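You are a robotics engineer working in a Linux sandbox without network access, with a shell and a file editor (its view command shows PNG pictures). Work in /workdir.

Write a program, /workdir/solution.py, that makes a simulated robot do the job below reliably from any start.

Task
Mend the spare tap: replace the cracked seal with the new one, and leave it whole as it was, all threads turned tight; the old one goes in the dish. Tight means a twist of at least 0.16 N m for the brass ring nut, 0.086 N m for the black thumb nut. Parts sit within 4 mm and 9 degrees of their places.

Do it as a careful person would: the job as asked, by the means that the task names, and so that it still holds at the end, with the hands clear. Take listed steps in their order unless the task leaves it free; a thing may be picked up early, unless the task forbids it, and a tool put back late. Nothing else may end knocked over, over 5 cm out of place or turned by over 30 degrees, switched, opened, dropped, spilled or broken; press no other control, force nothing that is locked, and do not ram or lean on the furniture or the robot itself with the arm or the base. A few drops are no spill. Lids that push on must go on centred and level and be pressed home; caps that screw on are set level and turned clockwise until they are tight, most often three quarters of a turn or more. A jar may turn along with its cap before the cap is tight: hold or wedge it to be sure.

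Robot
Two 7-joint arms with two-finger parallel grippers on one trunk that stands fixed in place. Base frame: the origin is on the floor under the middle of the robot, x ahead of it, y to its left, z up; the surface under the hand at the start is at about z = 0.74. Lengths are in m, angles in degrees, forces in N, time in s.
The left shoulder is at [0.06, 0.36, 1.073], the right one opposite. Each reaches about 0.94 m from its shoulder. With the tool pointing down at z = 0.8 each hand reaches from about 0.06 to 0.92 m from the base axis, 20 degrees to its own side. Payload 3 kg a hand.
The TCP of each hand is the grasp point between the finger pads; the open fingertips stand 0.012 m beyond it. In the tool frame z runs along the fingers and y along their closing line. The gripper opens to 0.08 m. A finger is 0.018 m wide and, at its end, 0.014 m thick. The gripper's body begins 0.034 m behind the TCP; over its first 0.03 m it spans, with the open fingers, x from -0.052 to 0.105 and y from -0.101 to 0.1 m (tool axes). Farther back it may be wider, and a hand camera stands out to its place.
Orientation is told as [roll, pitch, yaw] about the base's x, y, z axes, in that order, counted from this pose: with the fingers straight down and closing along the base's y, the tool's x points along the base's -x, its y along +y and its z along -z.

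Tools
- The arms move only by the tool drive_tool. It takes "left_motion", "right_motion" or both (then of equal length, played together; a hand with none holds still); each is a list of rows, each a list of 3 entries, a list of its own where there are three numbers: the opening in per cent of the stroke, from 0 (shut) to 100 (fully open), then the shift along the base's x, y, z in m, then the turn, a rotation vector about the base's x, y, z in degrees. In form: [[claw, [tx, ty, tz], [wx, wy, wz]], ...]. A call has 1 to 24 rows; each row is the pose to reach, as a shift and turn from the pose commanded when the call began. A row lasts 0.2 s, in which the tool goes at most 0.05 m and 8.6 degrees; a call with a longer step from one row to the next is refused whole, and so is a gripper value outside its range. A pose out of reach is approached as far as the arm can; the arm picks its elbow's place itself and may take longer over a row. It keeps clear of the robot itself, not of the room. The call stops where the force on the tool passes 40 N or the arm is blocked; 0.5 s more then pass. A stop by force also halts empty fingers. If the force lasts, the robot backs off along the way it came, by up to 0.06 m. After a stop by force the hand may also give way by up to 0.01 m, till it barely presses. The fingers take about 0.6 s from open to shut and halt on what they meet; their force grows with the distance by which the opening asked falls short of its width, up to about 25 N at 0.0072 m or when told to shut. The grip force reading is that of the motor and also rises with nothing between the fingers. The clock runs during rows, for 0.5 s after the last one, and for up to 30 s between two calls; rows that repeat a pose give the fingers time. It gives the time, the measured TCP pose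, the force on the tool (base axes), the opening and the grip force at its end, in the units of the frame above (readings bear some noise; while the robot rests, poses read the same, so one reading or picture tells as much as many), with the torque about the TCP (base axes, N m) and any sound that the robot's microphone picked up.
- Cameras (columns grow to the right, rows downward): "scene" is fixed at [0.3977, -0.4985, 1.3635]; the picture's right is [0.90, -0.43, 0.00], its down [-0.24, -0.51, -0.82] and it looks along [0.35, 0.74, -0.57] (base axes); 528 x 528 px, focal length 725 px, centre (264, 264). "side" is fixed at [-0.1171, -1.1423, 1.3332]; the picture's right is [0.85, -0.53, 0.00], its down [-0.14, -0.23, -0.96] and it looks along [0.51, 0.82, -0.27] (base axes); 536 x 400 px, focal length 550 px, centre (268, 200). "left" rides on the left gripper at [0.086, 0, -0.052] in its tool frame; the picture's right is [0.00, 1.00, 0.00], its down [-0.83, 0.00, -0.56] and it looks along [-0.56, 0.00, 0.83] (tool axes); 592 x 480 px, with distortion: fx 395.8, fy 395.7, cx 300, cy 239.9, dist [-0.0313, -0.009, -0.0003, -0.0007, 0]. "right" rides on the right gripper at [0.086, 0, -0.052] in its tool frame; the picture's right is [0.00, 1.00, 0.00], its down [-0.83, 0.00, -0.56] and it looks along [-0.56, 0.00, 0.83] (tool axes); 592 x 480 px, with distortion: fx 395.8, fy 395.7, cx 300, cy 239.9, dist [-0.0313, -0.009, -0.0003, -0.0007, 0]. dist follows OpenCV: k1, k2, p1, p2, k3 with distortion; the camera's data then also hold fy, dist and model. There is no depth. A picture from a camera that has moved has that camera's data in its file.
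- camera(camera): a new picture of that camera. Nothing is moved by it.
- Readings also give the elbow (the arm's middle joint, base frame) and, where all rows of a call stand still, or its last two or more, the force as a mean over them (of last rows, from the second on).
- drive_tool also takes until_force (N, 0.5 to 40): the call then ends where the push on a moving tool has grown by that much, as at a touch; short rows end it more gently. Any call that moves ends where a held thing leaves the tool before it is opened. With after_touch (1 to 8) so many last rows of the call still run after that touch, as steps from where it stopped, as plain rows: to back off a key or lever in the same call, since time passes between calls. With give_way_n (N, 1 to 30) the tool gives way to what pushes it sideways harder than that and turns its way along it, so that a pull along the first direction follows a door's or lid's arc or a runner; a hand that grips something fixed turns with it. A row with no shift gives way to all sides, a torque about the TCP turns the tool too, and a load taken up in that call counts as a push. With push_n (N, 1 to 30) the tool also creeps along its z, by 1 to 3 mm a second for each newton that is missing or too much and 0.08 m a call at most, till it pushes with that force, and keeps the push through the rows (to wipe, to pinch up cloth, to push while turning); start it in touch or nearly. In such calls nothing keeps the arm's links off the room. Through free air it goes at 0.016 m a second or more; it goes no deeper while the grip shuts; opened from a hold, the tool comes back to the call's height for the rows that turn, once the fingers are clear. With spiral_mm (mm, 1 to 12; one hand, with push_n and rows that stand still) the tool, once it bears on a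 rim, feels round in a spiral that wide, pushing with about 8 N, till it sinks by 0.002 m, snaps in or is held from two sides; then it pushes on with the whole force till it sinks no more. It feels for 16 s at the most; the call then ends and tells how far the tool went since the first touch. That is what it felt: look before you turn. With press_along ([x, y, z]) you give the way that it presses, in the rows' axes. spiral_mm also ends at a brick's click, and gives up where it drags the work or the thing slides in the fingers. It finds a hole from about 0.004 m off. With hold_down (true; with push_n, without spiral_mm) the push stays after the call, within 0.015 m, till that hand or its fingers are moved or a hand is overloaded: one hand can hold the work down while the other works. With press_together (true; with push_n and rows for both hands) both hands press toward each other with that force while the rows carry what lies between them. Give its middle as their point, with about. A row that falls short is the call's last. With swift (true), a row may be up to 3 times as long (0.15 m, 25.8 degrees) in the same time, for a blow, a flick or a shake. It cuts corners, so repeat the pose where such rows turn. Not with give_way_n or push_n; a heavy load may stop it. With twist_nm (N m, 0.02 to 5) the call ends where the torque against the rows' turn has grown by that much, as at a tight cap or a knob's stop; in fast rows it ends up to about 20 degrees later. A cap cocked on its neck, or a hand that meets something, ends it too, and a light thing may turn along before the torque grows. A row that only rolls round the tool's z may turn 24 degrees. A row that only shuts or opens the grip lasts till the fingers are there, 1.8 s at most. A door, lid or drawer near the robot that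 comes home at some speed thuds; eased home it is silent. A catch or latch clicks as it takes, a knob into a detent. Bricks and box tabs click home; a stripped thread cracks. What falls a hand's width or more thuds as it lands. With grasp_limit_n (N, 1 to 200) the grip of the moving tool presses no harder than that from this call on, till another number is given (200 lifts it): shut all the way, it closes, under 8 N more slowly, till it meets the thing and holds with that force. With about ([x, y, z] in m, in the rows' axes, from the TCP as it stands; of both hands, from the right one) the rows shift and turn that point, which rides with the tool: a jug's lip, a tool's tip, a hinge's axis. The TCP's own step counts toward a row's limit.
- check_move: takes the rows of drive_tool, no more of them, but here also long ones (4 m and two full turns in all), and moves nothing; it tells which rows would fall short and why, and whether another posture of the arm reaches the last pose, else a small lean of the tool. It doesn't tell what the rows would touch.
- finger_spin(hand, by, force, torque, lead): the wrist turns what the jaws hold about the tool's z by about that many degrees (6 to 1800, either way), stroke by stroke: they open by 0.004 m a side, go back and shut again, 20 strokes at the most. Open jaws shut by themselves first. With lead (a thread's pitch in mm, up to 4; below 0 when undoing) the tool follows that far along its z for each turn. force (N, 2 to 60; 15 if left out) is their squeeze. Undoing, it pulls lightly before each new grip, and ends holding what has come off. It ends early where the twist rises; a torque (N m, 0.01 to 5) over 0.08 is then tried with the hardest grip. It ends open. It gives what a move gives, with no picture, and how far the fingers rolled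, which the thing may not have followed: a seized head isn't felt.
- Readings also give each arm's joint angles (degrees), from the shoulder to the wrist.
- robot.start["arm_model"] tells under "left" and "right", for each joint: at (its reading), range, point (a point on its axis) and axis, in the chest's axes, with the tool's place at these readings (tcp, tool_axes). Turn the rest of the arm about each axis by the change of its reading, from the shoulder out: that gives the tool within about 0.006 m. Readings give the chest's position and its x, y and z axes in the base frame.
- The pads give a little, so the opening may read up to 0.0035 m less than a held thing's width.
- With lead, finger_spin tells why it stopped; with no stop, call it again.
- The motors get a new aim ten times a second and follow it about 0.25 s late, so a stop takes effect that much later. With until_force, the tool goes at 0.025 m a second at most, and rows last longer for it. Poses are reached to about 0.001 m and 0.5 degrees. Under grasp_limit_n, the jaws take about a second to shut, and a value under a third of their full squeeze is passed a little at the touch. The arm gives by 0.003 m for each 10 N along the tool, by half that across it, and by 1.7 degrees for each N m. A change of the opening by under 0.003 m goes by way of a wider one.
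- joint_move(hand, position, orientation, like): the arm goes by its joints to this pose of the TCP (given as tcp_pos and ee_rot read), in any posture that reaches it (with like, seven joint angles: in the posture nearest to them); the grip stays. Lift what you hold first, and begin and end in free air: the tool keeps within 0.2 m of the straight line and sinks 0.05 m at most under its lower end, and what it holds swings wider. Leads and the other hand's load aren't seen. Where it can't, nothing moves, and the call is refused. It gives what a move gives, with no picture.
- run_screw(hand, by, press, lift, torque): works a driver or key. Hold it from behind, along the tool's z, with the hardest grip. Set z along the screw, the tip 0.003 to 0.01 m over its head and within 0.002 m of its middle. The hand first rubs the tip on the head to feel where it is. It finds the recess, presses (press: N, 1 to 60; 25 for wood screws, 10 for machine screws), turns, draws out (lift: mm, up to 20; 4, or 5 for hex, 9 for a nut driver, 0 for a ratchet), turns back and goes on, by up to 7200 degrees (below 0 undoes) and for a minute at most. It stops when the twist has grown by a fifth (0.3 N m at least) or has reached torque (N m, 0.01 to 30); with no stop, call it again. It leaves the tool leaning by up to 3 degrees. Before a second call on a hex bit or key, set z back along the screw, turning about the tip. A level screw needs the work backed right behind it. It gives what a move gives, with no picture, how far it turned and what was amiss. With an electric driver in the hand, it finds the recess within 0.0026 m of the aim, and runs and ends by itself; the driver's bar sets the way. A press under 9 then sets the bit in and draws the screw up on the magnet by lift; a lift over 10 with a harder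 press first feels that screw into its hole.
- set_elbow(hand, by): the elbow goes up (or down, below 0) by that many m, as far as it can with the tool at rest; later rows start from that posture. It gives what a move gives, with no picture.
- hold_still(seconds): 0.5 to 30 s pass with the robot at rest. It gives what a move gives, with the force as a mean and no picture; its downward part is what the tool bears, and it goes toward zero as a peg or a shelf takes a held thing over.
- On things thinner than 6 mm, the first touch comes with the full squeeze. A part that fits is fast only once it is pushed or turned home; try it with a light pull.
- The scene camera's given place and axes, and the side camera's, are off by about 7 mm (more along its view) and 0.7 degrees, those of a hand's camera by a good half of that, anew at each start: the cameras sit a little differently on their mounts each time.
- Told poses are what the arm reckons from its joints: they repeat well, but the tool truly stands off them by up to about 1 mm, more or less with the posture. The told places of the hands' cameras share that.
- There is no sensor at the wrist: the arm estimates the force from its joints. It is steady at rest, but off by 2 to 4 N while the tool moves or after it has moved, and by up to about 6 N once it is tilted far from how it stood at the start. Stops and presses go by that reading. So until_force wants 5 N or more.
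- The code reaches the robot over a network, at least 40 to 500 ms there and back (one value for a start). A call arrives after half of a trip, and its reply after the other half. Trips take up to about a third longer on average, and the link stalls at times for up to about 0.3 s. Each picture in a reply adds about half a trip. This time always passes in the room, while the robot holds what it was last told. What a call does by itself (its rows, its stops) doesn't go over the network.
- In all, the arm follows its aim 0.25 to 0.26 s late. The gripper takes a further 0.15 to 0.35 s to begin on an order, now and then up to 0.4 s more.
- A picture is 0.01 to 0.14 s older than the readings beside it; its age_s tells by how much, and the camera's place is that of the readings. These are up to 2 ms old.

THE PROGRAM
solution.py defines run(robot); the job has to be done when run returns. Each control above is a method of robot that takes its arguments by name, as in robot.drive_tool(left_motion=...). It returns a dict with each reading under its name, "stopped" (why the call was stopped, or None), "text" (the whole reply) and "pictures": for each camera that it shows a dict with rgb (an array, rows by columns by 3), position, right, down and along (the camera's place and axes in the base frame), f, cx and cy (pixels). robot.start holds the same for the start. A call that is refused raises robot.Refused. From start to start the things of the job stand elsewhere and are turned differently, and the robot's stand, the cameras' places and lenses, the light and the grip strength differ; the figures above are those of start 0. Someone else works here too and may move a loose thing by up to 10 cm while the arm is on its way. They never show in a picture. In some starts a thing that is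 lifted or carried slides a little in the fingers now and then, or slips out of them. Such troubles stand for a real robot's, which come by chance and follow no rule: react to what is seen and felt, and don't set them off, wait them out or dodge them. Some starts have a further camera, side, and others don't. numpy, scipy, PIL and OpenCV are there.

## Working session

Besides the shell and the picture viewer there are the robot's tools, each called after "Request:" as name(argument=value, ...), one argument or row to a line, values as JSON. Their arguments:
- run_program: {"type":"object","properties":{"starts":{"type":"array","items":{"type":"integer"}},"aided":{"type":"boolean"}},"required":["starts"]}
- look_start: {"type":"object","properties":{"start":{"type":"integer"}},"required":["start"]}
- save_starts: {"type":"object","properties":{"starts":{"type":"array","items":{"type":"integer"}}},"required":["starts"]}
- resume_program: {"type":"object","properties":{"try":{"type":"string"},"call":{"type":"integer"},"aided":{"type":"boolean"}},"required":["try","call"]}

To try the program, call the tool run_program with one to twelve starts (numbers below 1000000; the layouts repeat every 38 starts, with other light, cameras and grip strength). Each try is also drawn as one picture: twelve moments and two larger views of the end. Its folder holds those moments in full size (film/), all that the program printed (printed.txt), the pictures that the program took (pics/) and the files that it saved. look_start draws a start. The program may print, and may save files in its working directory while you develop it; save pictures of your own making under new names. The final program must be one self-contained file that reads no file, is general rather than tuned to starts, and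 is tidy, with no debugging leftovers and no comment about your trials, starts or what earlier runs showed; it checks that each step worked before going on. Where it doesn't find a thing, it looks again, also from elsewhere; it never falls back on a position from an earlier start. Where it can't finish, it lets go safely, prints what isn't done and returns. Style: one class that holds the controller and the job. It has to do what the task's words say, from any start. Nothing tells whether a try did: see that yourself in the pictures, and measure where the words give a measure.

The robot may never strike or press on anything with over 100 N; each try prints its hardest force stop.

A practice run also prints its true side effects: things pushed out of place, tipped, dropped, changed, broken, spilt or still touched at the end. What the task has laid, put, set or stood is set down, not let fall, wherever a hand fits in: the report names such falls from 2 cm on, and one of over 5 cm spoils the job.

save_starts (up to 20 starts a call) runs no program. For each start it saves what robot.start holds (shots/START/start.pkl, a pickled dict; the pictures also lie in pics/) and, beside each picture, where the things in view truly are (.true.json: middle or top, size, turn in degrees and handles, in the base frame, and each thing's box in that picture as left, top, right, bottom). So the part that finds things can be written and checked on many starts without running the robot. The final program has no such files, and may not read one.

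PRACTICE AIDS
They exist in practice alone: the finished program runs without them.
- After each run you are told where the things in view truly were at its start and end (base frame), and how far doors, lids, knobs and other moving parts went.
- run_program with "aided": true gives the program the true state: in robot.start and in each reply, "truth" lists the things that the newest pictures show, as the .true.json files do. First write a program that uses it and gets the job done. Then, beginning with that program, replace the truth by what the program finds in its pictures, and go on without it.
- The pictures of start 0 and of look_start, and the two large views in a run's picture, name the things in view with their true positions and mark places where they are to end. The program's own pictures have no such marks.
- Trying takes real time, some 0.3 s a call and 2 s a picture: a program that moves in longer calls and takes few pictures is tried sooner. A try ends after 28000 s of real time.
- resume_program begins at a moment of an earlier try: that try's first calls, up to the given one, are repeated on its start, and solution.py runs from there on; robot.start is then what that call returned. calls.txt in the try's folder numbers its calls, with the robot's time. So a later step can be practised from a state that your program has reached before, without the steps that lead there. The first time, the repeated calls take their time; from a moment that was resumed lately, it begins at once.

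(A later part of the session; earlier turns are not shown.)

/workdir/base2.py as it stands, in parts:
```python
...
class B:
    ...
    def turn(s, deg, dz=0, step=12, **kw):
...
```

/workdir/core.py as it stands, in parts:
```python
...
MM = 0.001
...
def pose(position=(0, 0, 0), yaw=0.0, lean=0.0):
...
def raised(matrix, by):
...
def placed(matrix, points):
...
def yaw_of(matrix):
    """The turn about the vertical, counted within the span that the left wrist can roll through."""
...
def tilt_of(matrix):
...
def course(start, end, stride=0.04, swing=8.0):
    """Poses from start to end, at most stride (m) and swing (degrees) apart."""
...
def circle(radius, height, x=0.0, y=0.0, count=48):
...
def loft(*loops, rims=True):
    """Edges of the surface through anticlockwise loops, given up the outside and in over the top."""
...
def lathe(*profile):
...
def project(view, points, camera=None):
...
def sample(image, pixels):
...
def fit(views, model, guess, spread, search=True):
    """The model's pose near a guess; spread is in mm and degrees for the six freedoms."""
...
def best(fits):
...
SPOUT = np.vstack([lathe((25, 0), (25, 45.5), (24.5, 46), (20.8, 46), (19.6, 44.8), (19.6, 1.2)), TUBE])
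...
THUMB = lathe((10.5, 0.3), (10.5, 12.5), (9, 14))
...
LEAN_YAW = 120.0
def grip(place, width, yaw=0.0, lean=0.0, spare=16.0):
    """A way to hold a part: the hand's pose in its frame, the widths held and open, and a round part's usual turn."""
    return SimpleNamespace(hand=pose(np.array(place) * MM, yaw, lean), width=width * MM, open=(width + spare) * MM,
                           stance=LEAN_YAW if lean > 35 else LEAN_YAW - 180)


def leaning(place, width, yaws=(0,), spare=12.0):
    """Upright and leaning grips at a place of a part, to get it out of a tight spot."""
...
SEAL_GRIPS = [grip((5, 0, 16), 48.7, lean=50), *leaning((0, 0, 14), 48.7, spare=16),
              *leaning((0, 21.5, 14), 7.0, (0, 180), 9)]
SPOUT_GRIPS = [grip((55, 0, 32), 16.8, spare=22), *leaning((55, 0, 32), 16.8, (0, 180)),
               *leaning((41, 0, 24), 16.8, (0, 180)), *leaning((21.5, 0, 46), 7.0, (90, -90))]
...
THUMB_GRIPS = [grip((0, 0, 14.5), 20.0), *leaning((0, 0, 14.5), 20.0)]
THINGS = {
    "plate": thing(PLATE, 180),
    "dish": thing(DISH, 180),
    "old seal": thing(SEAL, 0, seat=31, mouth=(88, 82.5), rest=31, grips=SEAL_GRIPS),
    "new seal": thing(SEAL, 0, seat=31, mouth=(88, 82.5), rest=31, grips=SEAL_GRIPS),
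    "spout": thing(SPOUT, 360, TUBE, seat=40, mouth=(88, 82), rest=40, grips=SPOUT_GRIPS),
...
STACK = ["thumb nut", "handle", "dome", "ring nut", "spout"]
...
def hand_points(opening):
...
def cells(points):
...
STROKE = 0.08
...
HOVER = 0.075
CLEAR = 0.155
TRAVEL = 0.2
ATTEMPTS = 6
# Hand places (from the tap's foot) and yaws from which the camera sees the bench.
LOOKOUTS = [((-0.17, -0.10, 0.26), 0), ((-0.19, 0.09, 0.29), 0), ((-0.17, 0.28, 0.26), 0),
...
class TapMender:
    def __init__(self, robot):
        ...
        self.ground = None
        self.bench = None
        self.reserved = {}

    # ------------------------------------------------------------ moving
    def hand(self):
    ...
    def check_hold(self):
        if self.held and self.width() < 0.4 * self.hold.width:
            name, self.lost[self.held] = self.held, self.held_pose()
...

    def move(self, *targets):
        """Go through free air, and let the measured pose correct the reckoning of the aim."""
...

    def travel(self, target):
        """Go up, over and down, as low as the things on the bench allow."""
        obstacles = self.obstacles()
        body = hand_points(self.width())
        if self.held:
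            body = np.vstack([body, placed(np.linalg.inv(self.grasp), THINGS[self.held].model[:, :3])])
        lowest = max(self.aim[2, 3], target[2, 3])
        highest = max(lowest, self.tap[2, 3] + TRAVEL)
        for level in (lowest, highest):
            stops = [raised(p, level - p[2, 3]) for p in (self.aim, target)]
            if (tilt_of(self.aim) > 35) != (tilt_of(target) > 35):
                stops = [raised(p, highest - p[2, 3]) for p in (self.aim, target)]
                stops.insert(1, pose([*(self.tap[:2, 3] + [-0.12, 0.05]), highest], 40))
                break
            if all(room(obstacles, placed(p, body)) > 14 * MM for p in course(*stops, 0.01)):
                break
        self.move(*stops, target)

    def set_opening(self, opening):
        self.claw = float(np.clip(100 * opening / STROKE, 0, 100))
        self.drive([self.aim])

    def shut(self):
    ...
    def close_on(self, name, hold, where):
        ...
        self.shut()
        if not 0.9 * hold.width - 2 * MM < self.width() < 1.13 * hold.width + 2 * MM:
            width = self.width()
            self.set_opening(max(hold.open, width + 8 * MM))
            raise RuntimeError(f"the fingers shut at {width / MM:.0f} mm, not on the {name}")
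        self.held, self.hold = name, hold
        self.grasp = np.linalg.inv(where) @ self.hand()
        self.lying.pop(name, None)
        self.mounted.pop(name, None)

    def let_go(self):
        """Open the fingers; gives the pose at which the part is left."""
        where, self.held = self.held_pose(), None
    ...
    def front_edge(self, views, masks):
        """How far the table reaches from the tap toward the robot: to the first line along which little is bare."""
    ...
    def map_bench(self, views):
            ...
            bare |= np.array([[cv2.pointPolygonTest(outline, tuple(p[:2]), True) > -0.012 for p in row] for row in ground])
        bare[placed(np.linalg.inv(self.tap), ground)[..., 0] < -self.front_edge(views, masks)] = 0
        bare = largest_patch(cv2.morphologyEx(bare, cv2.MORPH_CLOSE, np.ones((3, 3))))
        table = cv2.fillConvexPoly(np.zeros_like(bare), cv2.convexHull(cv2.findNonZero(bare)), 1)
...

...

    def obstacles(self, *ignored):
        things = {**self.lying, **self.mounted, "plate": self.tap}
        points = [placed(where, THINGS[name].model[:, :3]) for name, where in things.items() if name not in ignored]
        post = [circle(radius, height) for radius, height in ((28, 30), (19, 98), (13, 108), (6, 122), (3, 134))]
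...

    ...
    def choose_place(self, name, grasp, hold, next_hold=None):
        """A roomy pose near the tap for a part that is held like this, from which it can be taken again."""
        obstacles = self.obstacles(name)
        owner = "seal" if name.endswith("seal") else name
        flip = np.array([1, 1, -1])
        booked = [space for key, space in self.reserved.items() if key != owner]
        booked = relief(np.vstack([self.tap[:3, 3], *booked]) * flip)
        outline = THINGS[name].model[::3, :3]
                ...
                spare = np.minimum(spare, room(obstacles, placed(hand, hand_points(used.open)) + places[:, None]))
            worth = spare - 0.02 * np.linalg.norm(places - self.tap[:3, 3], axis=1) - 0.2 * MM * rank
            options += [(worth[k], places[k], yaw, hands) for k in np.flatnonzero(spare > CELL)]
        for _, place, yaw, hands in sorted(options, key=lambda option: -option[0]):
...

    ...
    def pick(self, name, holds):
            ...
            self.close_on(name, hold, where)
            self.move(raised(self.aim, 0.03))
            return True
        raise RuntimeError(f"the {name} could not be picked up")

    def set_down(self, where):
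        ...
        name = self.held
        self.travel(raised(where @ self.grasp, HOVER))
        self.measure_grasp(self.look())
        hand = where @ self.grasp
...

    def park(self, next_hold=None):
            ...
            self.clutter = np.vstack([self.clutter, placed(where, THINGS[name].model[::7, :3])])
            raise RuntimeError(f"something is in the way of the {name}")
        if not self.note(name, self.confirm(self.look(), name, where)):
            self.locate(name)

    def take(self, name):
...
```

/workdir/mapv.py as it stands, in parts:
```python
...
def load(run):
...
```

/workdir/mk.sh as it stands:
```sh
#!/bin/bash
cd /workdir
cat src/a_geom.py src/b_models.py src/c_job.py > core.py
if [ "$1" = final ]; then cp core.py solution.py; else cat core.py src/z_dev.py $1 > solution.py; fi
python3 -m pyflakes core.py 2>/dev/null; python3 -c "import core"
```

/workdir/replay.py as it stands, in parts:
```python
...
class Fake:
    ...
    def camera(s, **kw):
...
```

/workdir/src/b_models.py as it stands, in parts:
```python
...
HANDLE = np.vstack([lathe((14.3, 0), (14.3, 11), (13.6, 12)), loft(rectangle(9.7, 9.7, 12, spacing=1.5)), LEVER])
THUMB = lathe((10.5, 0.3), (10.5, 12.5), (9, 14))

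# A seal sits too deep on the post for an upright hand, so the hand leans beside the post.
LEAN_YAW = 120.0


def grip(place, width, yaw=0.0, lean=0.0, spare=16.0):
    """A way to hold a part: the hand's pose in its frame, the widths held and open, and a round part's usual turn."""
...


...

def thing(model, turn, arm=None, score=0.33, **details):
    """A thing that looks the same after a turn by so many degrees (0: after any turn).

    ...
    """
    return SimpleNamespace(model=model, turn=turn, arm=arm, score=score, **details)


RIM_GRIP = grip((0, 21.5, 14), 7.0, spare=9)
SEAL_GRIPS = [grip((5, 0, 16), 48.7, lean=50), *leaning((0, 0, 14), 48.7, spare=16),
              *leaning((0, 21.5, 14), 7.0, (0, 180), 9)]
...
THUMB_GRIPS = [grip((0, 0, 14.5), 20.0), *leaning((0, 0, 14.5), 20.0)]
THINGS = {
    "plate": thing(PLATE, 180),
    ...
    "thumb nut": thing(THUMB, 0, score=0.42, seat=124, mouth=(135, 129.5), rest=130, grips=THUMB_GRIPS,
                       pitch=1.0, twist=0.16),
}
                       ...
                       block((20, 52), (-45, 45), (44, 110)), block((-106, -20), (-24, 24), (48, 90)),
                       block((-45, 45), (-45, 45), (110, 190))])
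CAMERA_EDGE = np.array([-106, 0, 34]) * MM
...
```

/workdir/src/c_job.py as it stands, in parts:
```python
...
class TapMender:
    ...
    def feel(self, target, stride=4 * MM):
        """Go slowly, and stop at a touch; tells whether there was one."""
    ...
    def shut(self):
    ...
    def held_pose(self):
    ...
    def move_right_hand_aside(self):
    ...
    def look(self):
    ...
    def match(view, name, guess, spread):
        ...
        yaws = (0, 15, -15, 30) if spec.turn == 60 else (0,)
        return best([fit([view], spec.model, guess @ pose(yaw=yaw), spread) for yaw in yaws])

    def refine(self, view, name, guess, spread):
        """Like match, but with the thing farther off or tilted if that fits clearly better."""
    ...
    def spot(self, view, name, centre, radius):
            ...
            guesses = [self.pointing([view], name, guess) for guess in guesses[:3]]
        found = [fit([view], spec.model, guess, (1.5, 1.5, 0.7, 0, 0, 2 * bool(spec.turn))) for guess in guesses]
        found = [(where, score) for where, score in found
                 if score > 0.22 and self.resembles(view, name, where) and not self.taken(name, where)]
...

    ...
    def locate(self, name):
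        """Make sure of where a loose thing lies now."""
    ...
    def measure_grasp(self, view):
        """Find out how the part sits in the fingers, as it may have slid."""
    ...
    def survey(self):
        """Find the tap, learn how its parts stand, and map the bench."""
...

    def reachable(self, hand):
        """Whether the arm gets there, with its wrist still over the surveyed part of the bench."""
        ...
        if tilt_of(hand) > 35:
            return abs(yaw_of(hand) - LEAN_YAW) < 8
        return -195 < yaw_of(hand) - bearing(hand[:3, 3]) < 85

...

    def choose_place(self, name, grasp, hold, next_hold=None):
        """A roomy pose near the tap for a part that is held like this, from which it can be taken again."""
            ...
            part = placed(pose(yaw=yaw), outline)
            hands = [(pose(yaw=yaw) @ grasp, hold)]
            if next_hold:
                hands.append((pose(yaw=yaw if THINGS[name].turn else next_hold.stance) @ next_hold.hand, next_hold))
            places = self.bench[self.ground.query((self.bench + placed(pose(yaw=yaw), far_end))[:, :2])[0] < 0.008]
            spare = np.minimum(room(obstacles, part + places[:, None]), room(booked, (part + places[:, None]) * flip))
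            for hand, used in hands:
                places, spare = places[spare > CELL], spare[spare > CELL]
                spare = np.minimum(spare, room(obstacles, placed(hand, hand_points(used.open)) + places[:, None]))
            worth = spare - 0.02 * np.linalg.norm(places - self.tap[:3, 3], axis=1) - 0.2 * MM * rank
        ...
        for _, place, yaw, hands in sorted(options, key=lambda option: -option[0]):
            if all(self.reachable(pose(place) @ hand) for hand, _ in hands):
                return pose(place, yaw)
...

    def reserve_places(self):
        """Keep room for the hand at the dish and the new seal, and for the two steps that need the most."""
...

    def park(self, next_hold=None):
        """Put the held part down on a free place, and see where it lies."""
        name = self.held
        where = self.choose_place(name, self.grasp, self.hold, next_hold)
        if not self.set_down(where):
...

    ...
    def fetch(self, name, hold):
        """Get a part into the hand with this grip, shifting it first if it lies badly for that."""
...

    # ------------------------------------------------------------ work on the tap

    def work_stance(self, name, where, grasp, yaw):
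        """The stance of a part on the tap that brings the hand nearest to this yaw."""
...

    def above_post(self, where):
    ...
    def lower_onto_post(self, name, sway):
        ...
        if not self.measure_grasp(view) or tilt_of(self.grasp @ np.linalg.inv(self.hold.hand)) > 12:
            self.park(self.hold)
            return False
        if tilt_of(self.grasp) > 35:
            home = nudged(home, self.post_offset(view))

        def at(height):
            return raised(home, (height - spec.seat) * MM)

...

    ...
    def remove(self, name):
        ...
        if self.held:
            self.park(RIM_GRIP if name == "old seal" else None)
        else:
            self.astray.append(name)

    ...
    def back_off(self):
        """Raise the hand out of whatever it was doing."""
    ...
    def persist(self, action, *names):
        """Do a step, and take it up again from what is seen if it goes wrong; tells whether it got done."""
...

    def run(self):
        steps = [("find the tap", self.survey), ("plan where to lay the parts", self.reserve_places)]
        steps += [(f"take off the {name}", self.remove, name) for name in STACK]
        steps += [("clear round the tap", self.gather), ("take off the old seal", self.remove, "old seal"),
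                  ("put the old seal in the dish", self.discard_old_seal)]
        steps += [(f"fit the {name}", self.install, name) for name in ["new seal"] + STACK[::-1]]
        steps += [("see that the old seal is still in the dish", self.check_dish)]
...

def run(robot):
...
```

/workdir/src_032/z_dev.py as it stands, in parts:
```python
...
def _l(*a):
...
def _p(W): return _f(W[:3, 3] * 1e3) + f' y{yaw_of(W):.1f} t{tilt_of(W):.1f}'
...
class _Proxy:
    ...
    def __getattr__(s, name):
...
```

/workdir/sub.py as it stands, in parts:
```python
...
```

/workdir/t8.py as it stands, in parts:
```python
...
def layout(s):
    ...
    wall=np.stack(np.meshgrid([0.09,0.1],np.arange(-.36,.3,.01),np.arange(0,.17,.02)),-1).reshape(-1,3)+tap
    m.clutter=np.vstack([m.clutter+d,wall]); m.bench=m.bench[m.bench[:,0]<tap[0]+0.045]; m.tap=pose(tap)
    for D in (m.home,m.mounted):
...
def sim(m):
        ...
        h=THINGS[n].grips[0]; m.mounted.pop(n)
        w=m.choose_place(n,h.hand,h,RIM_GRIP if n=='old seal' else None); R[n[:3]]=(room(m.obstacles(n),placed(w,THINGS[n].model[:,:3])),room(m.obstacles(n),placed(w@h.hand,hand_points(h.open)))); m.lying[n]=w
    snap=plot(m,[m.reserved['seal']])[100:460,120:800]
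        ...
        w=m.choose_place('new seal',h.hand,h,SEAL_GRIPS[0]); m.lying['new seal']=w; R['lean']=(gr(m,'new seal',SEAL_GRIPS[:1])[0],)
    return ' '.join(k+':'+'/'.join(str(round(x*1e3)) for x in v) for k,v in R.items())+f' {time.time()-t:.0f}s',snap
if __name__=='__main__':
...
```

```bash
cd /workdir && cp -r src src_034 && python3 - <<'E'
from sub import *
C='src/c_job.py'; B='src/b_models.py'
between(C,'    def travel(self, target):','    def set_opening(','''    def travel(self, target):
        """Go over the things on the bench to a pose; a held part stays low, where a slip does least harm."""
        if (tilt_of(self.aim) > 35) != (tilt_of(target) > 35):
            via = pose(self.tap[:3, 3] + [-0.12, 0.05, TRAVEL], 40)
            start, end = (raised(p, max(0, via[2, 3] - p[2, 3])) for p in (self.aim, target))
            return self.move(start, via, end, target)
        path = [self.aim, *course(self.aim, target, STRIDE)]
        body = hand_points(max(self.width(), self.claw * STROKE / 100))
        if self.held:
            path = [raised(p, min(self.aim[2, 3], target[2, 3]) - p[2, 3]) for p in path]
            body = np.vstack([body, placed(np.linalg.inv(self.grasp), THINGS[self.held].model[:, :3])])
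        points = np.array([placed(p, body) for p in path])
        lacking = (self.obstacles()[..., -1][cells(points)] - points[..., 2]).max(1).clip(0)
        steps = np.arange(len(path))
        rises = (lacking - STRIDE * np.abs(steps[:, None] - steps)).max(1)
        return self.move(*[raised(p, rise) for p, rise in zip(path, rises)], target)

    def carrying_height(self):
        """A height over the table that clears every loose thing, wherever it may have been moved."""
        return HOVER if "spout" in self.lying else 0.03

''')
sub(C,[('TRAVEL = 0.2\n','TRAVEL = 0.2\nSTRIDE = 0.025\n'),
('self.width() < 0.4 * self.hold.width:','self.width() < self.hold.least:'),
('''        if not 0.9 * hold.width - 2 * MM < self.width() < 1.13 * hold.width + 2 * MM:
            width = self.width()
''','''        self.lying.pop(name, None)
        self.mounted.pop(name, None)
        if not hold.least < self.width() < hold.most:
            width, self.lost[name] = self.width(), where
'''),
('''        self.grasp = np.linalg.inv(where) @ self.hand()
        self.lying.pop(name, None)
        self.mounted.pop(name, None)
''','''        self.grasp = np.linalg.inv(where) @ self.hand()
        self.reserved.pop(name, None)
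'''),
('self.move(raised(self.aim, 0.03))\n            return True','self.move(raised(self.aim, self.carrying_height()))\n            return True'),
('self.travel(raised(where @ self.grasp, HOVER))\n        self.measure_grasp','self.travel(raised(where @ self.grasp, self.carrying_height()))\n        self.measure_grasp'),
('''    def obstacles(self, *ignored):
        things = {**self.lying, **self.mounted, "plate": self.tap}
''','''    def obstacles(self, *ignored, fitted=()):
        """The relief of the bench, on which some parts may be taken as fitted already."""
        things = {**self.lying, **self.mounted, "plate": self.tap}
        things = [*things.items(), *[(name, self.home[name]) for name in fitted]]
'''),
('for name, where in things.items() if name not in ignored]','for name, where in things if name not in ignored]'),
('''        obstacles = self.obstacles(name)
        owner = "seal" if name.endswith("seal") else name
        flip = np.array([1, 1, -1])
        booked = [space for key, space in self.reserved.items() if key != owner]
''','''        turn = STACK.index(name) + 1 if name in STACK else len(STACK)
        obstacles = self.obstacles(name, fitted=STACK[turn:])
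        later = STACK[:turn] + ["seal"] * (name not in STACK)
        flip = np.array([1, 1, -1])
        booked = [space for key, space in self.reserved.items() if key not in later]
'''),
('''            worth = spare - 0.02 * np.linalg.norm(places - self.tap[:3, 3], axis=1) - 0.2 * MM * rank
''','''            worth = (spare - 0.02 * np.linalg.norm(places - self.tap[:3, 3], axis=1) - 0.2 * MM * rank
                     - 0.15 * np.maximum(0, self.brink + 0.1 - places[:, 0]))
'''),
('''        bare[placed(np.linalg.inv(self.tap), ground)[..., 0] < -self.front_edge(views, masks)] = 0
''','''        depth = self.front_edge(views, masks)
        self.brink = self.tap[0, 3] - depth
        bare[placed(np.linalg.inv(self.tap), ground)[..., 0] < -depth] = 0
'''),
('        self.bench = None\n','        self.bench = None\n        self.brink = None\n'),
('''            raise RuntimeError(f"something is in the way of the {name}")
''','''            raise RuntimeError(f"something is in the way of the {name}")
        if name in STACK:
            self.reserved[name] = placed(raised(self.aim, -HOVER), hand_points(self.hold.open))
'''),
])
sub(B,[('''    """A way to hold a part: the hand's pose in its frame, the widths held and open, and a round part's usual turn."""
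    return SimpleNamespace(hand=pose(np.array(place) * MM, yaw, lean), width=width * MM, open=(width + spare) * MM,
                           stance=LEAN_YAW if lean > 35 else LEAN_YAW - 180)
''','''    """A way to hold a part: the hand's pose in its frame, the widths held and open, and a round part's usual turn."""
    return SimpleNamespace(hand=pose(np.array(place) * MM, yaw, lean), open=(width + spare) * MM,
                           least=(0.9 * width - 2) * MM, most=(1.13 * width + 2) * MM,
                           stance=LEAN_YAW if lean > 35 else LEAN_YAW - 180)
'''),
('''              *leaning((0, 21.5, 14), 7.0, (0, 180), 9)]
SPOUT''','''              *leaning((0, 21.5, 14), 7.0, (0, 180), 9), *leaning((0, 21.5, 16.5), 7.0, (0, 180), 5)[:2]]
SPOUT''')])
E
grep -n "\.width\b" src/*.py | grep -v "width()"; ./mk.sh
cat > t21.py <<'E'
import pickle,glob
from replay import *
from core import *
UPT=np.vstack([lathe((9,0),(10.5,1.5),(10.5,13.7)),lathe((3.2,13.8),(3.2,12))[:48]])
UPT=np.vstack([lathe((10.5,1.5),(10.5,13.8)),loft(circle(3.2,13.8,count=16))])
V=pickle.load(open('tv.pkl','rb'))
for v,T,tap,grey in V:
    g=pose([*T['centre'][:2],tap[2,3]]) if T['foot_top_z'][0]<0.745 else pose([*T['centre'][:2],T['foot_top_z'][0]])
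    a,qa=fit([v],THUMB,g,(3,3,.7,0,0,0)); b,qb=fit([v],UPT,g,(3,3,.7,0,0,0))
    def bore(w):
        c=sample(v.colour,project(v,placed(w,circle(1.2,14)*MM)))[:,0]; r=sample(v.colour,project(v,placed(w,circle(6.5,14)*MM)))[:,0]
        return np.median(r)-np.median(c)
    print(T['tilt'],round(np.linalg.norm(v.camera[:3,3]-g[:3,3]),3),f'{qa:.2f} {qb:.2f}',np.round((a-b)[:3,3]*1e3,1),f'{bore(a):.2f} {bore(b):.2f}')
E
python3 t21.py
```

```text
180 0.157 0.50 0.72 [0.6 0.  0.4] 2.13 2.19
180 0.156 0.45 0.57 [ 0.3 -0.4  0.6] 0.86 0.99
180 0.195 0.41 0.59 [ 0.5 -0.2  0.2] 1.06 1.13
180 0.238 0.18 0.22 [ 1.3 -0.7  0. ] -0.04 -0.03
180 0.243 0.25 0.21 [-1.6 -5.4 -0. ] -0.07 -0.04
180 0.245 0.16 0.31 [-3.   0.7  0. ] 0.52 1.28
180 0.239 0.19 0.19 [ 0.5 -0.2  0. ] -0.04 -0.03
180 0.238 0.18 0.21 [ 1.1 -0.1  0. ] -0.05 -0.04
180 0.239 0.18 0.20 [ 1.9 -0.1 -0. ] -0.05 -0.02
180 0.238 0.19 0.19 [-1.9  0.8 -0.1] -0.05 -0.06
180 0.238 0.19 0.21 [ 0.9 -0.5  0.1] -0.03 -0.02
180 0.239 0.17 0.20 [2.8 0.4 0.1] -0.07 -0.05
180 0.238 0.19 0.22 [ 1.6 -0.3  0. ] -0.05 -0.03
180 0.243 0.24 0.21 [ 0.6 -0.8 -0.1] -0.08 -0.10
180 0.238 0.20 0.27 [-1.  -3.3 -0. ] -0.06 -0.05
180 0.238 0.19 0.22 [ 1.3 -0.3  0. ] -0.05 -0.04
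180 0.238 0.19 0.21 [ 1.9  0.4 -0. ] -0.05 -0.02
180 0.243 0.17 0.21 [-0.  -2.2  0. ] -0.07 -0.07
180 0.246 0.42 0.53 [ 0.4 -0.5  0.2] 0.97 1.01
180 0.247 0.45 0.56 [ 0.1 -0.8  0.2] 1.11 1.17
180 0.247 0.40 0.51 [ 0.2 -0.6  0.2] 1.11 1.18
180 0.152 0.35 0.48 [ 0.2 -0.3  0.4] 0.81 0.83
180 0.148 0.36 0.52 [ 0.2 -0.3  0.5] 0.79 0.79
180 0.192 0.55 0.61 [-0.2 -0.6  0.5] 0.90 1.00
180 0.181 0.46 0.61 [ 0.  -0.4  0.4] 0.79 0.79
180 0.181 0.46 0.57 [ 0.3 -0.4  0.4] 0.91 0.92
180 0.15 0.43 0.66 [ 0.5 -0.1  0.3] 1.68 1.71
180 0.149 0.45 0.69 [ 0.4 -0.   0.3] 1.72 1.79
180 0.164 0.54 0.72 [0.5 0.  0.6] 1.94 2.05
0 0.254 0.63 0.55 [ 0.7 -0.4  0.1] 0.00 0.01
0 0.255 0.61 0.52 [ 0.7 -0.4  0.2] -0.00 -0.01
0 0.254 0.66 0.57 [ 0.7 -0.4  0.2] -0.02 -0.01
0 0.255 0.66 0.60 [ 0.6 -0.3  0.2] -0.01 -0.01
0 0.16 0.65 0.49 [ 0.2 -0.4  0.5] -0.00 -0.01
0 0.161 0.65 0.60 [ 0.5 -0.   0.5] 0.01 0.00
```

```bash
cd /workdir && python3 - <<'E'
from sub import *
C='src/c_job.py'; B='src/b_models.py'
sub(B,[('''THUMB = lathe((10.5, 0.3), (10.5, 12.5), (9, 14))
''','''THUMB = lathe((10.5, 0.3), (10.5, 12.5), (9, 14))
UPTURNED_THUMB = np.vstack([lathe((10.5, 1.5), (10.5, 13.8)), loft(circle(3.2, 13.8, count=16))])
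'''),
('''LEAN_YAW = 120.0
''','''LEAN_YAW = 120.0
# At this yaw the wrist can swing the hand from leaning back to leaning far forward.
TIP_YAW = -130.0
'''),
('def grip(place, width, yaw=0.0, lean=0.0, spare=16.0):','def grip(place, width, yaw=0.0, lean=0.0, spare=16.0, stance=LEAN_YAW):'),
('''most=(1.13 * width + 2) * MM,
                           stance=LEAN_YAW if lean > 35 else LEAN_YAW - 180)''','''most=(1.13 * width + 2) * MM, stance=stance)'''),
('''def grip(place, width, yaw=0.0, lean=0.0, spare=16.0, stance=LEAN_YAW):''','''def grip(place, width, yaw=0.0, lean=0.0, spare=16.0, stance=LEAN_YAW - 180):'''),
('SEAL_GRIPS = [grip((5, 0, 16), 48.7, lean=50),','SEAL_GRIPS = [grip((5, 0, 16), 48.7, lean=50, stance=LEAN_YAW),'),
('''THINGS = {''','''TIP_GRIPS = [grip((0, 0, 17), 20.0, lean=lean, spare=8, stance=TIP_YAW) for lean in (-22, 50)]
THINGS = {'''),
('def thing(model, turn, arm=None, score=0.33, **details):','def thing(model, turn, arm=None, score=0.33, upturned=None, **details):'),
('''    return SimpleNamespace(model=model, turn=turn, arm=arm, score=score, **details)''','''    shapes = [model] if upturned is None else [model, upturned]
    return SimpleNamespace(model=model, shapes=shapes, turn=turn, arm=arm, score=score, **details)'''),
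('''                       pitch=1.0, twist=0.16),''','''                       pitch=1.0, twist=0.16, upturned=UPTURNED_THUMB),'''),
('(-45, 45), (110, 190))','(-45, 45), (110, 250))'),
])
sub(C,[('for yaw in yaws])\n\n    def refine','for yaw in yaws for shape in spec.shapes])\n\n    def refine'),
('return best([fit([view], spec.model, guess @ pose(yaw=yaw), spread) for','return best([fit([view], shape, guess @ pose(yaw=yaw), spread) for'),
('''        found = [fit([view], spec.model, guess, (1.5, 1.5, 0.7, 0, 0, 2 * bool(spec.turn))) for guess in guesses]
''','''        found = [best([fit([view], shape, guess, (1.5, 1.5, 0.7, 0, 0, 2 * bool(spec.turn))) for shape in spec.shapes])
                 for guess in guesses]
'''),
('def reachable(self, hand):','def reachable(self, hand, stance=LEAN_YAW):'),
('return abs(yaw_of(hand) - LEAN_YAW) < 8','return abs(yaw_of(hand) - stance) < 8'),
('def choose_place(self, name, grasp, hold, next_hold=None):','def choose_place(self, name, grasp, hold, *next_holds):'),
('''            hands = [(pose(yaw=yaw) @ grasp, hold)]
            if next_hold:
                hands.append((pose(yaw=yaw if THINGS[name].turn else next_hold.stance) @ next_hold.hand, next_hold))
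''','''            hands = [(pose(yaw=yaw) @ grasp, hold)]
            hands += [(pose(yaw=yaw if THINGS[name].turn else used.stance) @ used.hand, used) for used in next_holds]
'''),
('if all(self.reachable(pose(place) @ hand) for hand, _ in hands):','if all(self.reachable(pose(place) @ hand, used.stance) for hand, used in hands):'),
('def park(self, next_hold=None):','def park(self, *next_holds):'),
('self.choose_place(name, self.grasp, self.hold, next_hold)','self.choose_place(name, self.grasp, self.hold, *next_holds)'),
('''            self.park(RIM_GRIP if name == "old seal" else None)
''','''            self.park(*[RIM_GRIP] * (name == "old seal"))
'''),
('''    # ------------------------------------------------------------ work on the tap
''','''    def shows_bore(self, view):
        """Whether the held thumb nut has its dark hole on top."""
        middle, round_it = (sample(view.colour, project(view, placed(self.held_pose(), circle(radius, 14) * MM)))[:, 0]
                            for radius in (1.2, 6.5))
        return np.median(round_it) - np.median(middle) > 0.35

    def turn_over(self):
        """Lay down the upturned thumb nut and tip it twice, each time far enough for it to fall on."""
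        name, (back, forward) = self.held, TIP_GRIPS
        self.park(back, forward)
        where = pose(self.lying[name][:3, 3], TIP_YAW)
        self.claw = 100 * back.open / STROKE
        self.travel(raised(where @ back.hand, HOVER))
        self.move(raised(where @ back.hand, 0.02))
        self.feel(where @ back.hand)
        for _ in range(2):
            self.move(where @ back.hand)
            self.shut()
            self.move(raised(where @ back.hand, 0.01), raised(where @ forward.hand, 0.01), where @ forward.hand)
            self.set_opening(back.open)
            where = where @ pose((-5 * MM, 0, 0))
        self.move(raised(self.aim, 0.03), raised(where, HOVER))
        self.locate(name)

    # ------------------------------------------------------------ work on the tap
'''),
('''            self.park(self.hold)
            return False
''','''            self.park(self.hold)
            return False
        if name == "thumb nut" and self.shows_bore(view):
            print("  the thumb nut is upside down")
            self.turn_over()
            return False
'''),
('''                  ("put the old seal in the dish", self.discard_old_seal)]
''','''                  ("put the old seal in the dish", self.persist, self.discard_old_seal)]
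'''),
('''    def run(self):
        steps''','''    def run(self):
        """Do the steps in turn. A failure at the dish does not end the job, as the last step takes it up again."""
        steps'''),
])
E
./mk.sh; (timeout 570 python3 t8.py "range(0,19)" a.pkl > a.txt 2>&1 & timeout 570 python3 t8.py "range(19,38)" b.pkl > b.txt 2>&1; wait); cat a.txt b.txt | cut -c1-200
```

```text
Traceback (most recent call last):
  File "/workdir/t8.py", line 42, in <module>
    try: r,im=sim(m); ims.append(im); print(pre,r,flush=True)
              ~~~^^^
  File "/workdir/t8.py", line 25, in sim
    t=time.time(); m.reserve_places(); R={}; snap=None
                   ~~~~~~~~~~~~~~~~^^
  File "/workdir/core.py", line 1022, in reserve_places
    place = self.choose_place("old seal", hold.hand, hold, RIM_GRIP)[:3, 3]
            ~~~~~~~~~~~~~~~~~^^^^^^^^^^^^^^^^^^^^^^^^^^^^^^^^^^^^^^^
  File "/workdir/core.py", line 1010, in choose_place
    - 0.15 * np.maximum(0, self.brink + 0.1 - places[:, 0]))
                           ^^^^^^^^^^
AttributeError: 'TapMender' object has no attribute 'brink'
Traceback (most recent call last):
  File "/workdir/t8.py", line 42, in <module>
    try: r,im=sim(m); ims.append(im); print(pre,r,flush=True)
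              ~~~^^^
  File "/workdir/t8.py", line 25, in sim
    t=time.time(); m.reserve_places(); R={}; snap=None
                   ~~~~~~~~~~~~~~~~^^
  File "/workdir/core.py", line 1022, in reserve_places
    place = self.choose_place("old seal", hold.hand, hold, RIM_GRIP)[:3, 3]
            ~~~~~~~~~~~~~~~~~^^^^^^^^^^^^^^^^^^^^^^^^^^^^^^^^^^^^^^^
  File "/workdir/core.py", line 1010, in choose_place
    - 0.15 * np.maximum(0, self.brink + 0.1 - places[:, 0]))
                           ^^^^^^^^^^
AttributeError: 'TapMender' object has no attribute 'brink'
```

```bash
cd /workdir && python3 - <<'E'
from sub import *
C='src/c_job.py'
sub(C,[('''            hands = [(pose(yaw=yaw) @ grasp, hold)]
            hands += [(pose(yaw=yaw if THINGS[name].turn else used.stance) @ used.hand, used) for used in next_holds]
''','''            hands = [(pose(yaw=yaw) @ grasp, hold.open, LEAN_YAW)]
            hands += [(pose(yaw=yaw if THINGS[name].turn else later.stance) @ later.hand, later.open, later.stance)
                      for later in next_holds]
'''),
('for hand, used in hands:\n                places','for hand, opening, _ in hands:\n                places'),
('placed(hand, hand_points(used.open)) + places','placed(hand, hand_points(opening)) + places'),
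('if all(self.reachable(pose(place) @ hand, used.stance) for hand, used in hands):','if all(self.reachable(pose(place) @ hand, stance) for hand, _, stance in hands):'),
('''        later = STACK[:turn] + ["seal"] * (name not in STACK)
''','''        shared = STACK[:turn] + ["seal"] * (name not in STACK)
'''),('if key not in later]','if key not in shared]'),
])
sub('t8.py',[('m.tap=pose(tap)','m.tap=pose(tap); m.brink=tap[0]-0.248; m.reserved={}'),
("h.hand,h,RIM_GRIP if n=='old seal' else None); R[n[:3]]=(","h.hand,h,*[RIM_GRIP]*(n=='old seal')); X.append(np.round((w-m.tap)[:2,3]*1e3).astype(int).tolist()); R[n[:3]]=("),
('R={}; snap=None','R={}; X=[]; snap=None'),
("    return ' '.join(","    m.lying.pop('new seal'); m.mounted={k:m.home[k] for k in STACK[1:]}; m.lying={'dish':m.lying['dish']}; h=THUMB_GRIPS[0]; X.append(np.round((m.choose_place('thumb nut',h.hand,h,*TIP_GRIPS)-m.tap)[:2,3]*1e3).astype(int).tolist())\n    return str(X).replace(' ','')+' '+' '.join(")])
E
./mk.sh; (timeout 570 python3 t8.py "range(0,19)" a.pkl > a.txt 2>&1 & timeout 570 python3 t8.py "range(19,38)" b.pkl > b.txt 2>&1; wait); cat a.txt b.txt | sed 's/\[0\.[0-9]* *0\.[0-9]* *\] //; s/\. */ /g' | cut -c1-230
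```

```text
0 seal[ -14 -135 ] dish[-19 141 ] [[-140,70],[-70,260],[0,290],[-160,-140],[-100,0],[-160,130],[-140,280]] thu:21/21 han:21/21 dom:21/21 rin:21/21 spo:21/21 old:21/21 rim:21 dish:21/2 new:0/9/18 lean:21 19s
1 seal[-110 -76 ] dish[-90 146 ] [[0,160],[-140,10],[-170,100],[-200,-70],[-140,-150],[-60,260],[-200,-30]] thu:21/21 han:21/21 dom:21/21 rin:21/21 spo:21/6 old:21/21 rim:21 dish:21/2 new:0/21/18 lean:21 20s
2 seal[-102 -91 ] dish[-90 107 ] [[0,160],[-140,-20],[-170,150],[-190,60],[-170,-120],[-60,220],[-150,320]] thu:21/21 han:21/21 dom:21/21 rin:21/21 spo:18/21 old:21/21 rim:21 dish:21/2 new:0/21/18 lean:21 19s
3 seal[ -79 -152 ] dish[-54 160 ] [[-140,120],[0,290],[-170,-150],[-180,70],[-100,10],[-140,220],[-190,150]] thu:21/21 han:21/21 dom:21/21 rin:21/21 spo:21/21 old:21/21 rim:21 dish:21/2 new:0/21/0 lean:21 18s
4 seal[-118 160 ] dish[  1 143 ] [[-130,70],[-120,0],[-170,-70],[-190,-140],[-90,-90],[-60,240],[-170,100]] thu:21/21 han:21/21 dom:21/21 rin:21/21 spo:18/21 old:21/21 rim:21 dish:21/2 new:21/21/0 18s
5 seal[-139 -55 ] dish[-45 168 ] [[-140,80],[0,310],[-160,-150],[-160,150],[-10,-110],[-130,230],[-200,130]] thu:21/21 han:21/21 dom:21/21 rin:21/21 spo:18/9 old:21/21 rim:21 dish:21/2 new:15/21/0 13s
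6 seal[-123 9 ] dish[-103 139 ] [[0,160],[-170,-70],[-150,-200],[-190,90],[-20,-120],[-60,250],[-190,320]] thu:21/21 han:21/18 dom:21/21 rin:21/21 spo:21/21 old:21/21 rim:21 dish:21/2 new:0/18/0 lean:21 19s
7 seal[ -45 -124 ] dish[-47 172 ] [[-140,80],[20,320],[-160,-140],[-170,130],[-100,20],[-140,230],[-190,170]] thu:21/21 han:21/21 dom:21/21 rin:21/21 spo:21/21 old:21/21 rim:21 dish:21/2 new:0/21/0 lean:21 20s
8 seal[-93 -97 ] dish[-57 161 ] [[-150,40],[-140,160],[-140,-20],[0,270],[-80,80],[-140,230],[-190,160]] thu:21/21 han:21/21 dom:21/21 rin:21/21 spo:3/6 old:21/21 rim:21 dish:15/5 new:0/21/0 lean:21 22s
9 seal[-155 -159 ] dish[-39 147 ] [[-130,130],[-150,-60],[0,290],[-90,30],[-190,100],[-120,210],[-200,-30]] thu:21/21 han:21/21 dom:21/21 rin:12/12 spo:21/21 old:21/21 rim:21 dish:21/2 new:0/21/0 lean:21 16s
10 seal[-125 -26 ] dish[-65 149 ] [[-150,110],[0,290],[-170,-110],[-170,50],[-70,-170],[-140,220],[-200,-30]] thu:21/21 han:21/21 dom:21/21 rin:21/21 spo:21/18 old:21/21 rim:21 dish:21/2 new:0/21/0 lean:21 18s
11 seal[-154 -109 ] dish[-131 13 ] [[-20,250],[-120,240],[-150,-200],[10,300],[-60,320],[-50,110],[-150,230]] thu:21/21 han:21/21 dom:21/21 rin:21/18 spo:21/21 old:18/18 rim:21 dish:21/2 new:0/21/0 lean:21 19s
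12 seal[-147 -23 ] dish[-107 153 ] [[0,160],[-150,70],[10,250],[-190,-100],[-70,-160],[-90,260],[-180,70]] thu:21/21 han:18/21 dom:21/18 rin:21/21 spo:21/21 old:21/21 rim:21 dish:21/2 new:0/21/0 lean:21 16s
13 seal[ -80 -169 ] dish[-91 150 ] [[0,160],[-150,70],[-170,-160],[-180,190],[-100,0],[-60,260],[-190,320]] thu:21/21 han:21/21 dom:21/21 rin:21/21 spo:21/21 old:21/21 rim:21 dish:21/2 new:0/21/0 lean:21 19s
14 seal[-107 -86 ] dish[-35 189 ] [[-140,80],[0,310],[-100,30],[-160,-160],[-190,120],[-120,250],[-170,190]] thu:21/21 han:21/21 dom:21/21 rin:21/21 spo:21/15 old:21/21 rim:21 dish:21/2 new:0/21/0 lean:21 17s
15 seal[ -91 -147 ] dish[-86 156 ] [[10,160],[-150,90],[-170,200],[-180,-150],[-110,10],[-60,270],[-180,310]] thu:21/21 han:21/21 dom:21/21 rin:21/21 spo:21/21 old:21/21 rim:21 dish:21/2 new:0/21/0 lean:21 17s
16 seal[-153 40 ] dish[-84 177 ] [[10,160],[-150,-60],[0,270],[-170,140],[-90,-100],[-120,270],[-200,-30]] thu:21/21 han:21/21 dom:21/21 rin:21/21 spo:21/21 old:21/21 rim:21 dish:21/2 new:0/21/0 lean:21 16s
17 seal[-96 -63 ] dish[-116 113 ] [[0,160],[-150,0],[-160,-140],[-150,-210],[-30,-110],[-80,220],[-190,320]] thu:21/21 han:21/21 dom:21/21 rin:18/18 spo:18/15 old:21/21 rim:21 dish:21/2 new:0/21/18 lean:21 20s
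18 seal[-132 -157 ] dish[  3 197 ] [[-40,110],[-130,-20],[-100,210],[0,310],[-80,320],[-140,70],[-160,240]] thu:21/21 han:21/21 dom:21/21 rin:21/21 spo:21/21 old:21/21 rim:21 dish:21/2 new:12/21/0 18s
19 seal[-124 -47 ] dish[-92 160 ] [[0,160],[-140,30],[0,260],[-180,200],[-60,-170],[-100,270],[-200,-30]] thu:21/21 han:21/21 dom:21/21 rin:21/21 spo:21/9 old:21/21 rim:21 dish:21/2 new:0/21/0 lean:21 16s
20 seal[-134 55 ] dish[  2 198 ] [[-70,130],[-140,-40],[-90,290],[-170,-110],[-80,-100],[-140,150],[-140,310]] thu:21/21 han:21/21 dom:21/21 rin:21/21 spo:18/21 old:21/21 rim:21 dish:21/2 new:6/21/0 17s
21 seal[-138 -174 ] dish[-15 145 ] [[-140,70],[-110,10],[-160,-80],[-40,240],[-30,310],[-150,130],[-140,260]] thu:21/21 han:21/21 dom:21/21 rin:21/21 spo:21/21 old:21/21 rim:21 dish:15/2 new:0/21/0 lean:21 19s
22 seal[ -70 -149 ] dish[-10 167 ] [[-110,190],[-140,-30],[-160,-140],[-130,320],[30,320],[-140,50],[-140,300]] thu:21/21 han:21/21 dom:21/21 rin:21/21 spo:18/18 old:21/21 rim:21 dish:12/4 new:3/21/0 17s
23 seal[-189 -117 ] dish[ -3 158 ] [[-110,190],[-130,-20],[20,320],[-150,-200],[-50,300],[-140,70],[-130,320]] thu:21/21 han:21/21 dom:21/21 rin:21/21 spo:21/21 old:21/21 rim:21 dish:21/2 new:9/21/0 16s
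24 seal[ -51 -198 ] dish[-151 54 ] [[-40,280],[-130,290],[10,310],[20,150],[-170,-100],[-70,160],[-60,300]] thu:21/21 han:21/21 dom:21/21 rin:21/15 spo:21/21 old:21/21 rim:21 dish:15/2 new:0/12/18 lean:15 17s
25 seal[ -36 -165 ] dish[-109 145 ] [[0,160],[-110,10],[-150,-200],[-200,200],[-140,-50],[-60,250],[-190,320]] thu:21/21 han:21/21 dom:21/21 rin:21/21 spo:21/21 old:21/21 rim:21 dish:21/2 new:0/12/18 lean:21 16s
26 seal[-147 -100 ] dish[-129 38 ] [[-30,260],[-160,240],[0,310],[-150,-200],[-70,320],[-50,130],[-140,250]] thu:21/21 han:21/21 dom:21/21 rin:21/21 spo:21/21 old:21/18 rim:21 dish:21/3 new:0/21/0 lean:18 18s
27 seal[-127 -76 ] dish[-50 153 ] [[-140,80],[-130,10],[0,270],[-160,-160],[-30,-110],[-140,210],[-200,-30]] thu:21/21 han:21/21 dom:21/21 rin:21/21 spo:15/15 old:21/21 rim:21 dish:21/2 new:0/21/0 lean:21 20s
28 seal[-96 -42 ] dish[-129 95 ] [[0,160],[-150,320],[-180,-20],[-150,-210],[-20,-100],[-50,200],[-150,320]] thu:21/21 han:21/21 dom:21/21 rin:21/18 spo:6/21 old:21/18 rim:21 dish:21/2 new:0/21/18 lean:21 22s
29 seal[-120 34 ] dish[-58 164 ] [[-140,130],[-150,-60],[10,290],[-160,-160],[-40,-150],[-90,260],[-200,-30]] thu:21/21 han:21/21 dom:21/21 rin:21/21 spo:21/21 old:21/21 rim:21 dish:21/2 new:0/18/0 lean:21 19s
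30 seal[-172 -9 ] dish[-113 137 ] [[0,160],[-150,-170],[-200,100],[-200,-120],[20,-110],[-60,250],[-190,320]] thu:21/21 han:21/21 dom:21/21 rin:21/21 spo:18/18 old:21/21 rim:21 dish:21/2 new:3/21/0 15s
31 seal[-119 44 ] dish[-145 -107 ] [[-20,250],[-120,240],[10,300],[-150,-210],[-60,320],[-50,110],[-150,230]] thu:21/21 han:21/21 dom:18/18 rin:18/18 spo:21/21 old:18/18 rim:21 dish:21/2 new:21/21/0 17s
32 seal[-165 -108 ] dish[-95 162 ] [[0,160],[-110,10],[-160,90],[20,320],[-20,-100],[-80,270],[-200,-30]] thu:21/21 han:21/21 dom:21/21 rin:21/21 spo:6/21 old:21/21 rim:21 dish:21/2 new:12/21/0 17s
33 seal[-134 -51 ] dish[-113 78 ] [[0,160],[-20,320],[-160,-140],[-150,320],[-10,-110],[-60,190],[-130,310]] thu:21/21 han:21/21 dom:21/21 rin:21/21 spo:18/9 old:21/21 rim:21 dish:21/2 new:0/21/0 lean:21 17s
34 seal[ -61 -161 ] dish[  1 157 ] [[-110,190],[-130,-20],[-160,-140],[20,320],[-50,300],[-140,70],[-130,320]] thu:21/21 han:21/21 dom:21/21 rin:21/21 spo:21/21 old:21/21 rim:21 dish:21/2 new:3/21/0 13s
35 seal[-148 -181 ] dish[-80 188 ] [[10,160],[-130,100],[10,270],[-150,-70],[-100,40],[-150,260],[-150,110]] thu:21/21 han:21/21 dom:21/21 rin:21/18 spo:21/21 old:21/21 rim:21 dish:21/2 new:0/21/0 lean:21 18s
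36 seal[-169 -69 ] dish[-131 69 ] [[0,160],[-20,320],[-150,-170],[-150,310],[-30,-110],[-60,180],[-130,300]] thu:21/21 han:21/21 dom:21/21 rin:21/21 spo:18/15 old:21/21 rim:21 dish:21/2 new:0/21/0 lean:21 18s
37 seal[-113 -148 ] dish[-117 144 ] [[0,160],[-170,70],[-150,-70],[-200,-130],[-90,30],[-60,260],[-180,320]] thu:21/21 han:21/21 dom:21/18 rin:21/21 spo:12/18 old:21/21 rim:21 dish:12/2 new:0/21/0 lean:21 20s
```

```bash
cd /workdir && python3 - <<'E'
from sub import *
sub('src/c_job.py',[('''            worth = (spare - 0.02 * np.linalg.norm(places - self.tap[:3, 3], axis=1) - 0.2 * MM * rank
                     - 0.15 * np.maximum(0, self.brink + 0.1 - places[:, 0]))
''','''            worth = (spare + np.minimum(spare, 12 * MM) - 0.02 * np.linalg.norm(places - self.tap[:3, 3], axis=1)
                     - 0.15 * np.maximum(0, self.brink + 0.1 - places[:, 0]) - 0.2 * MM * rank)
''')])
E
cat > src/y_thumb.py <<'E'


class _Drop(_Proxy):
    armed = False
    def drive_tool(s, **kw):
        call = _Proxy.__getattr__(s, 'drive_tool'); m = s.m; rows = kw.get('left_motion')
        if s.armed and m.held and rows and len(rows) > 4:
            s.armed = False; k = int(s.rng.integers(1, len(rows) * 0.7))
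            wide = min(100, 100 * (m.width() + 0.008) / STROKE)
            part = rows[:k] + [[wide, *r[1:]] for r in rows[k:k + 3]]
            part += [[wide, *part[-1][1:]]] * (k + 3 - len(part))
            _l(f'>> DROP {m.held} at row {k} of {len(rows)}')
            print(f'  >> dropping the {m.held}')
            call(left_motion=part)
            rep = dict(call(left_motion=[[0, [0, 0, 0], [0, 0, 0]]]))
            rep['stopped'] = 'the held thing left the tool; the commanded pose is now the measured one'
            return rep
        return call(**kw)
def run(robot):
    p = _Drop(robot); m = p.m = TapMender(p); t = _time.time(); c = _time.process_time()
    p.rng = np.random.default_rng(int(p.start['pictures']['scene']['rgb'].sum()) % 100000)
    name = 'thumb nut'
    def up():
        for _ in range(3):
            m.fetch(name, THUMB_GRIPS[0])
            m.travel(m.above_post(m.work_stance(name, m.home[name], m.grasp, 60)) @ m.grasp)
            view = m.look(); m.measure_grasp(view)
            if not m.shows_bore(view): return
            print('  upside down'); m.turn_over()
        raise RuntimeError('not righted')
    m.move_right_hand_aside(); m.survey(); m.reserve_places(); m.remove(name)
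    for k in range(9):
        print('cycle', k)
        if not m.persist(up): break
        p.armed = True
        try: m.park()
        except RuntimeError as e: print(' ', e); m.back_off()
    _l('tap', _p(m.tap))
    print(f"real {_time.time()-t:.0f}s cpu {_time.process_time()-c:.0f}s sim {m.reading['time']:.0f}s calls {m.robot.n}")
E
sed -i 's/for attempt in range(ATTEMPTS):\n            try/XX/' src/c_job.py; ./mk.sh src/y_thumb.py
```

```text
(no output)
```

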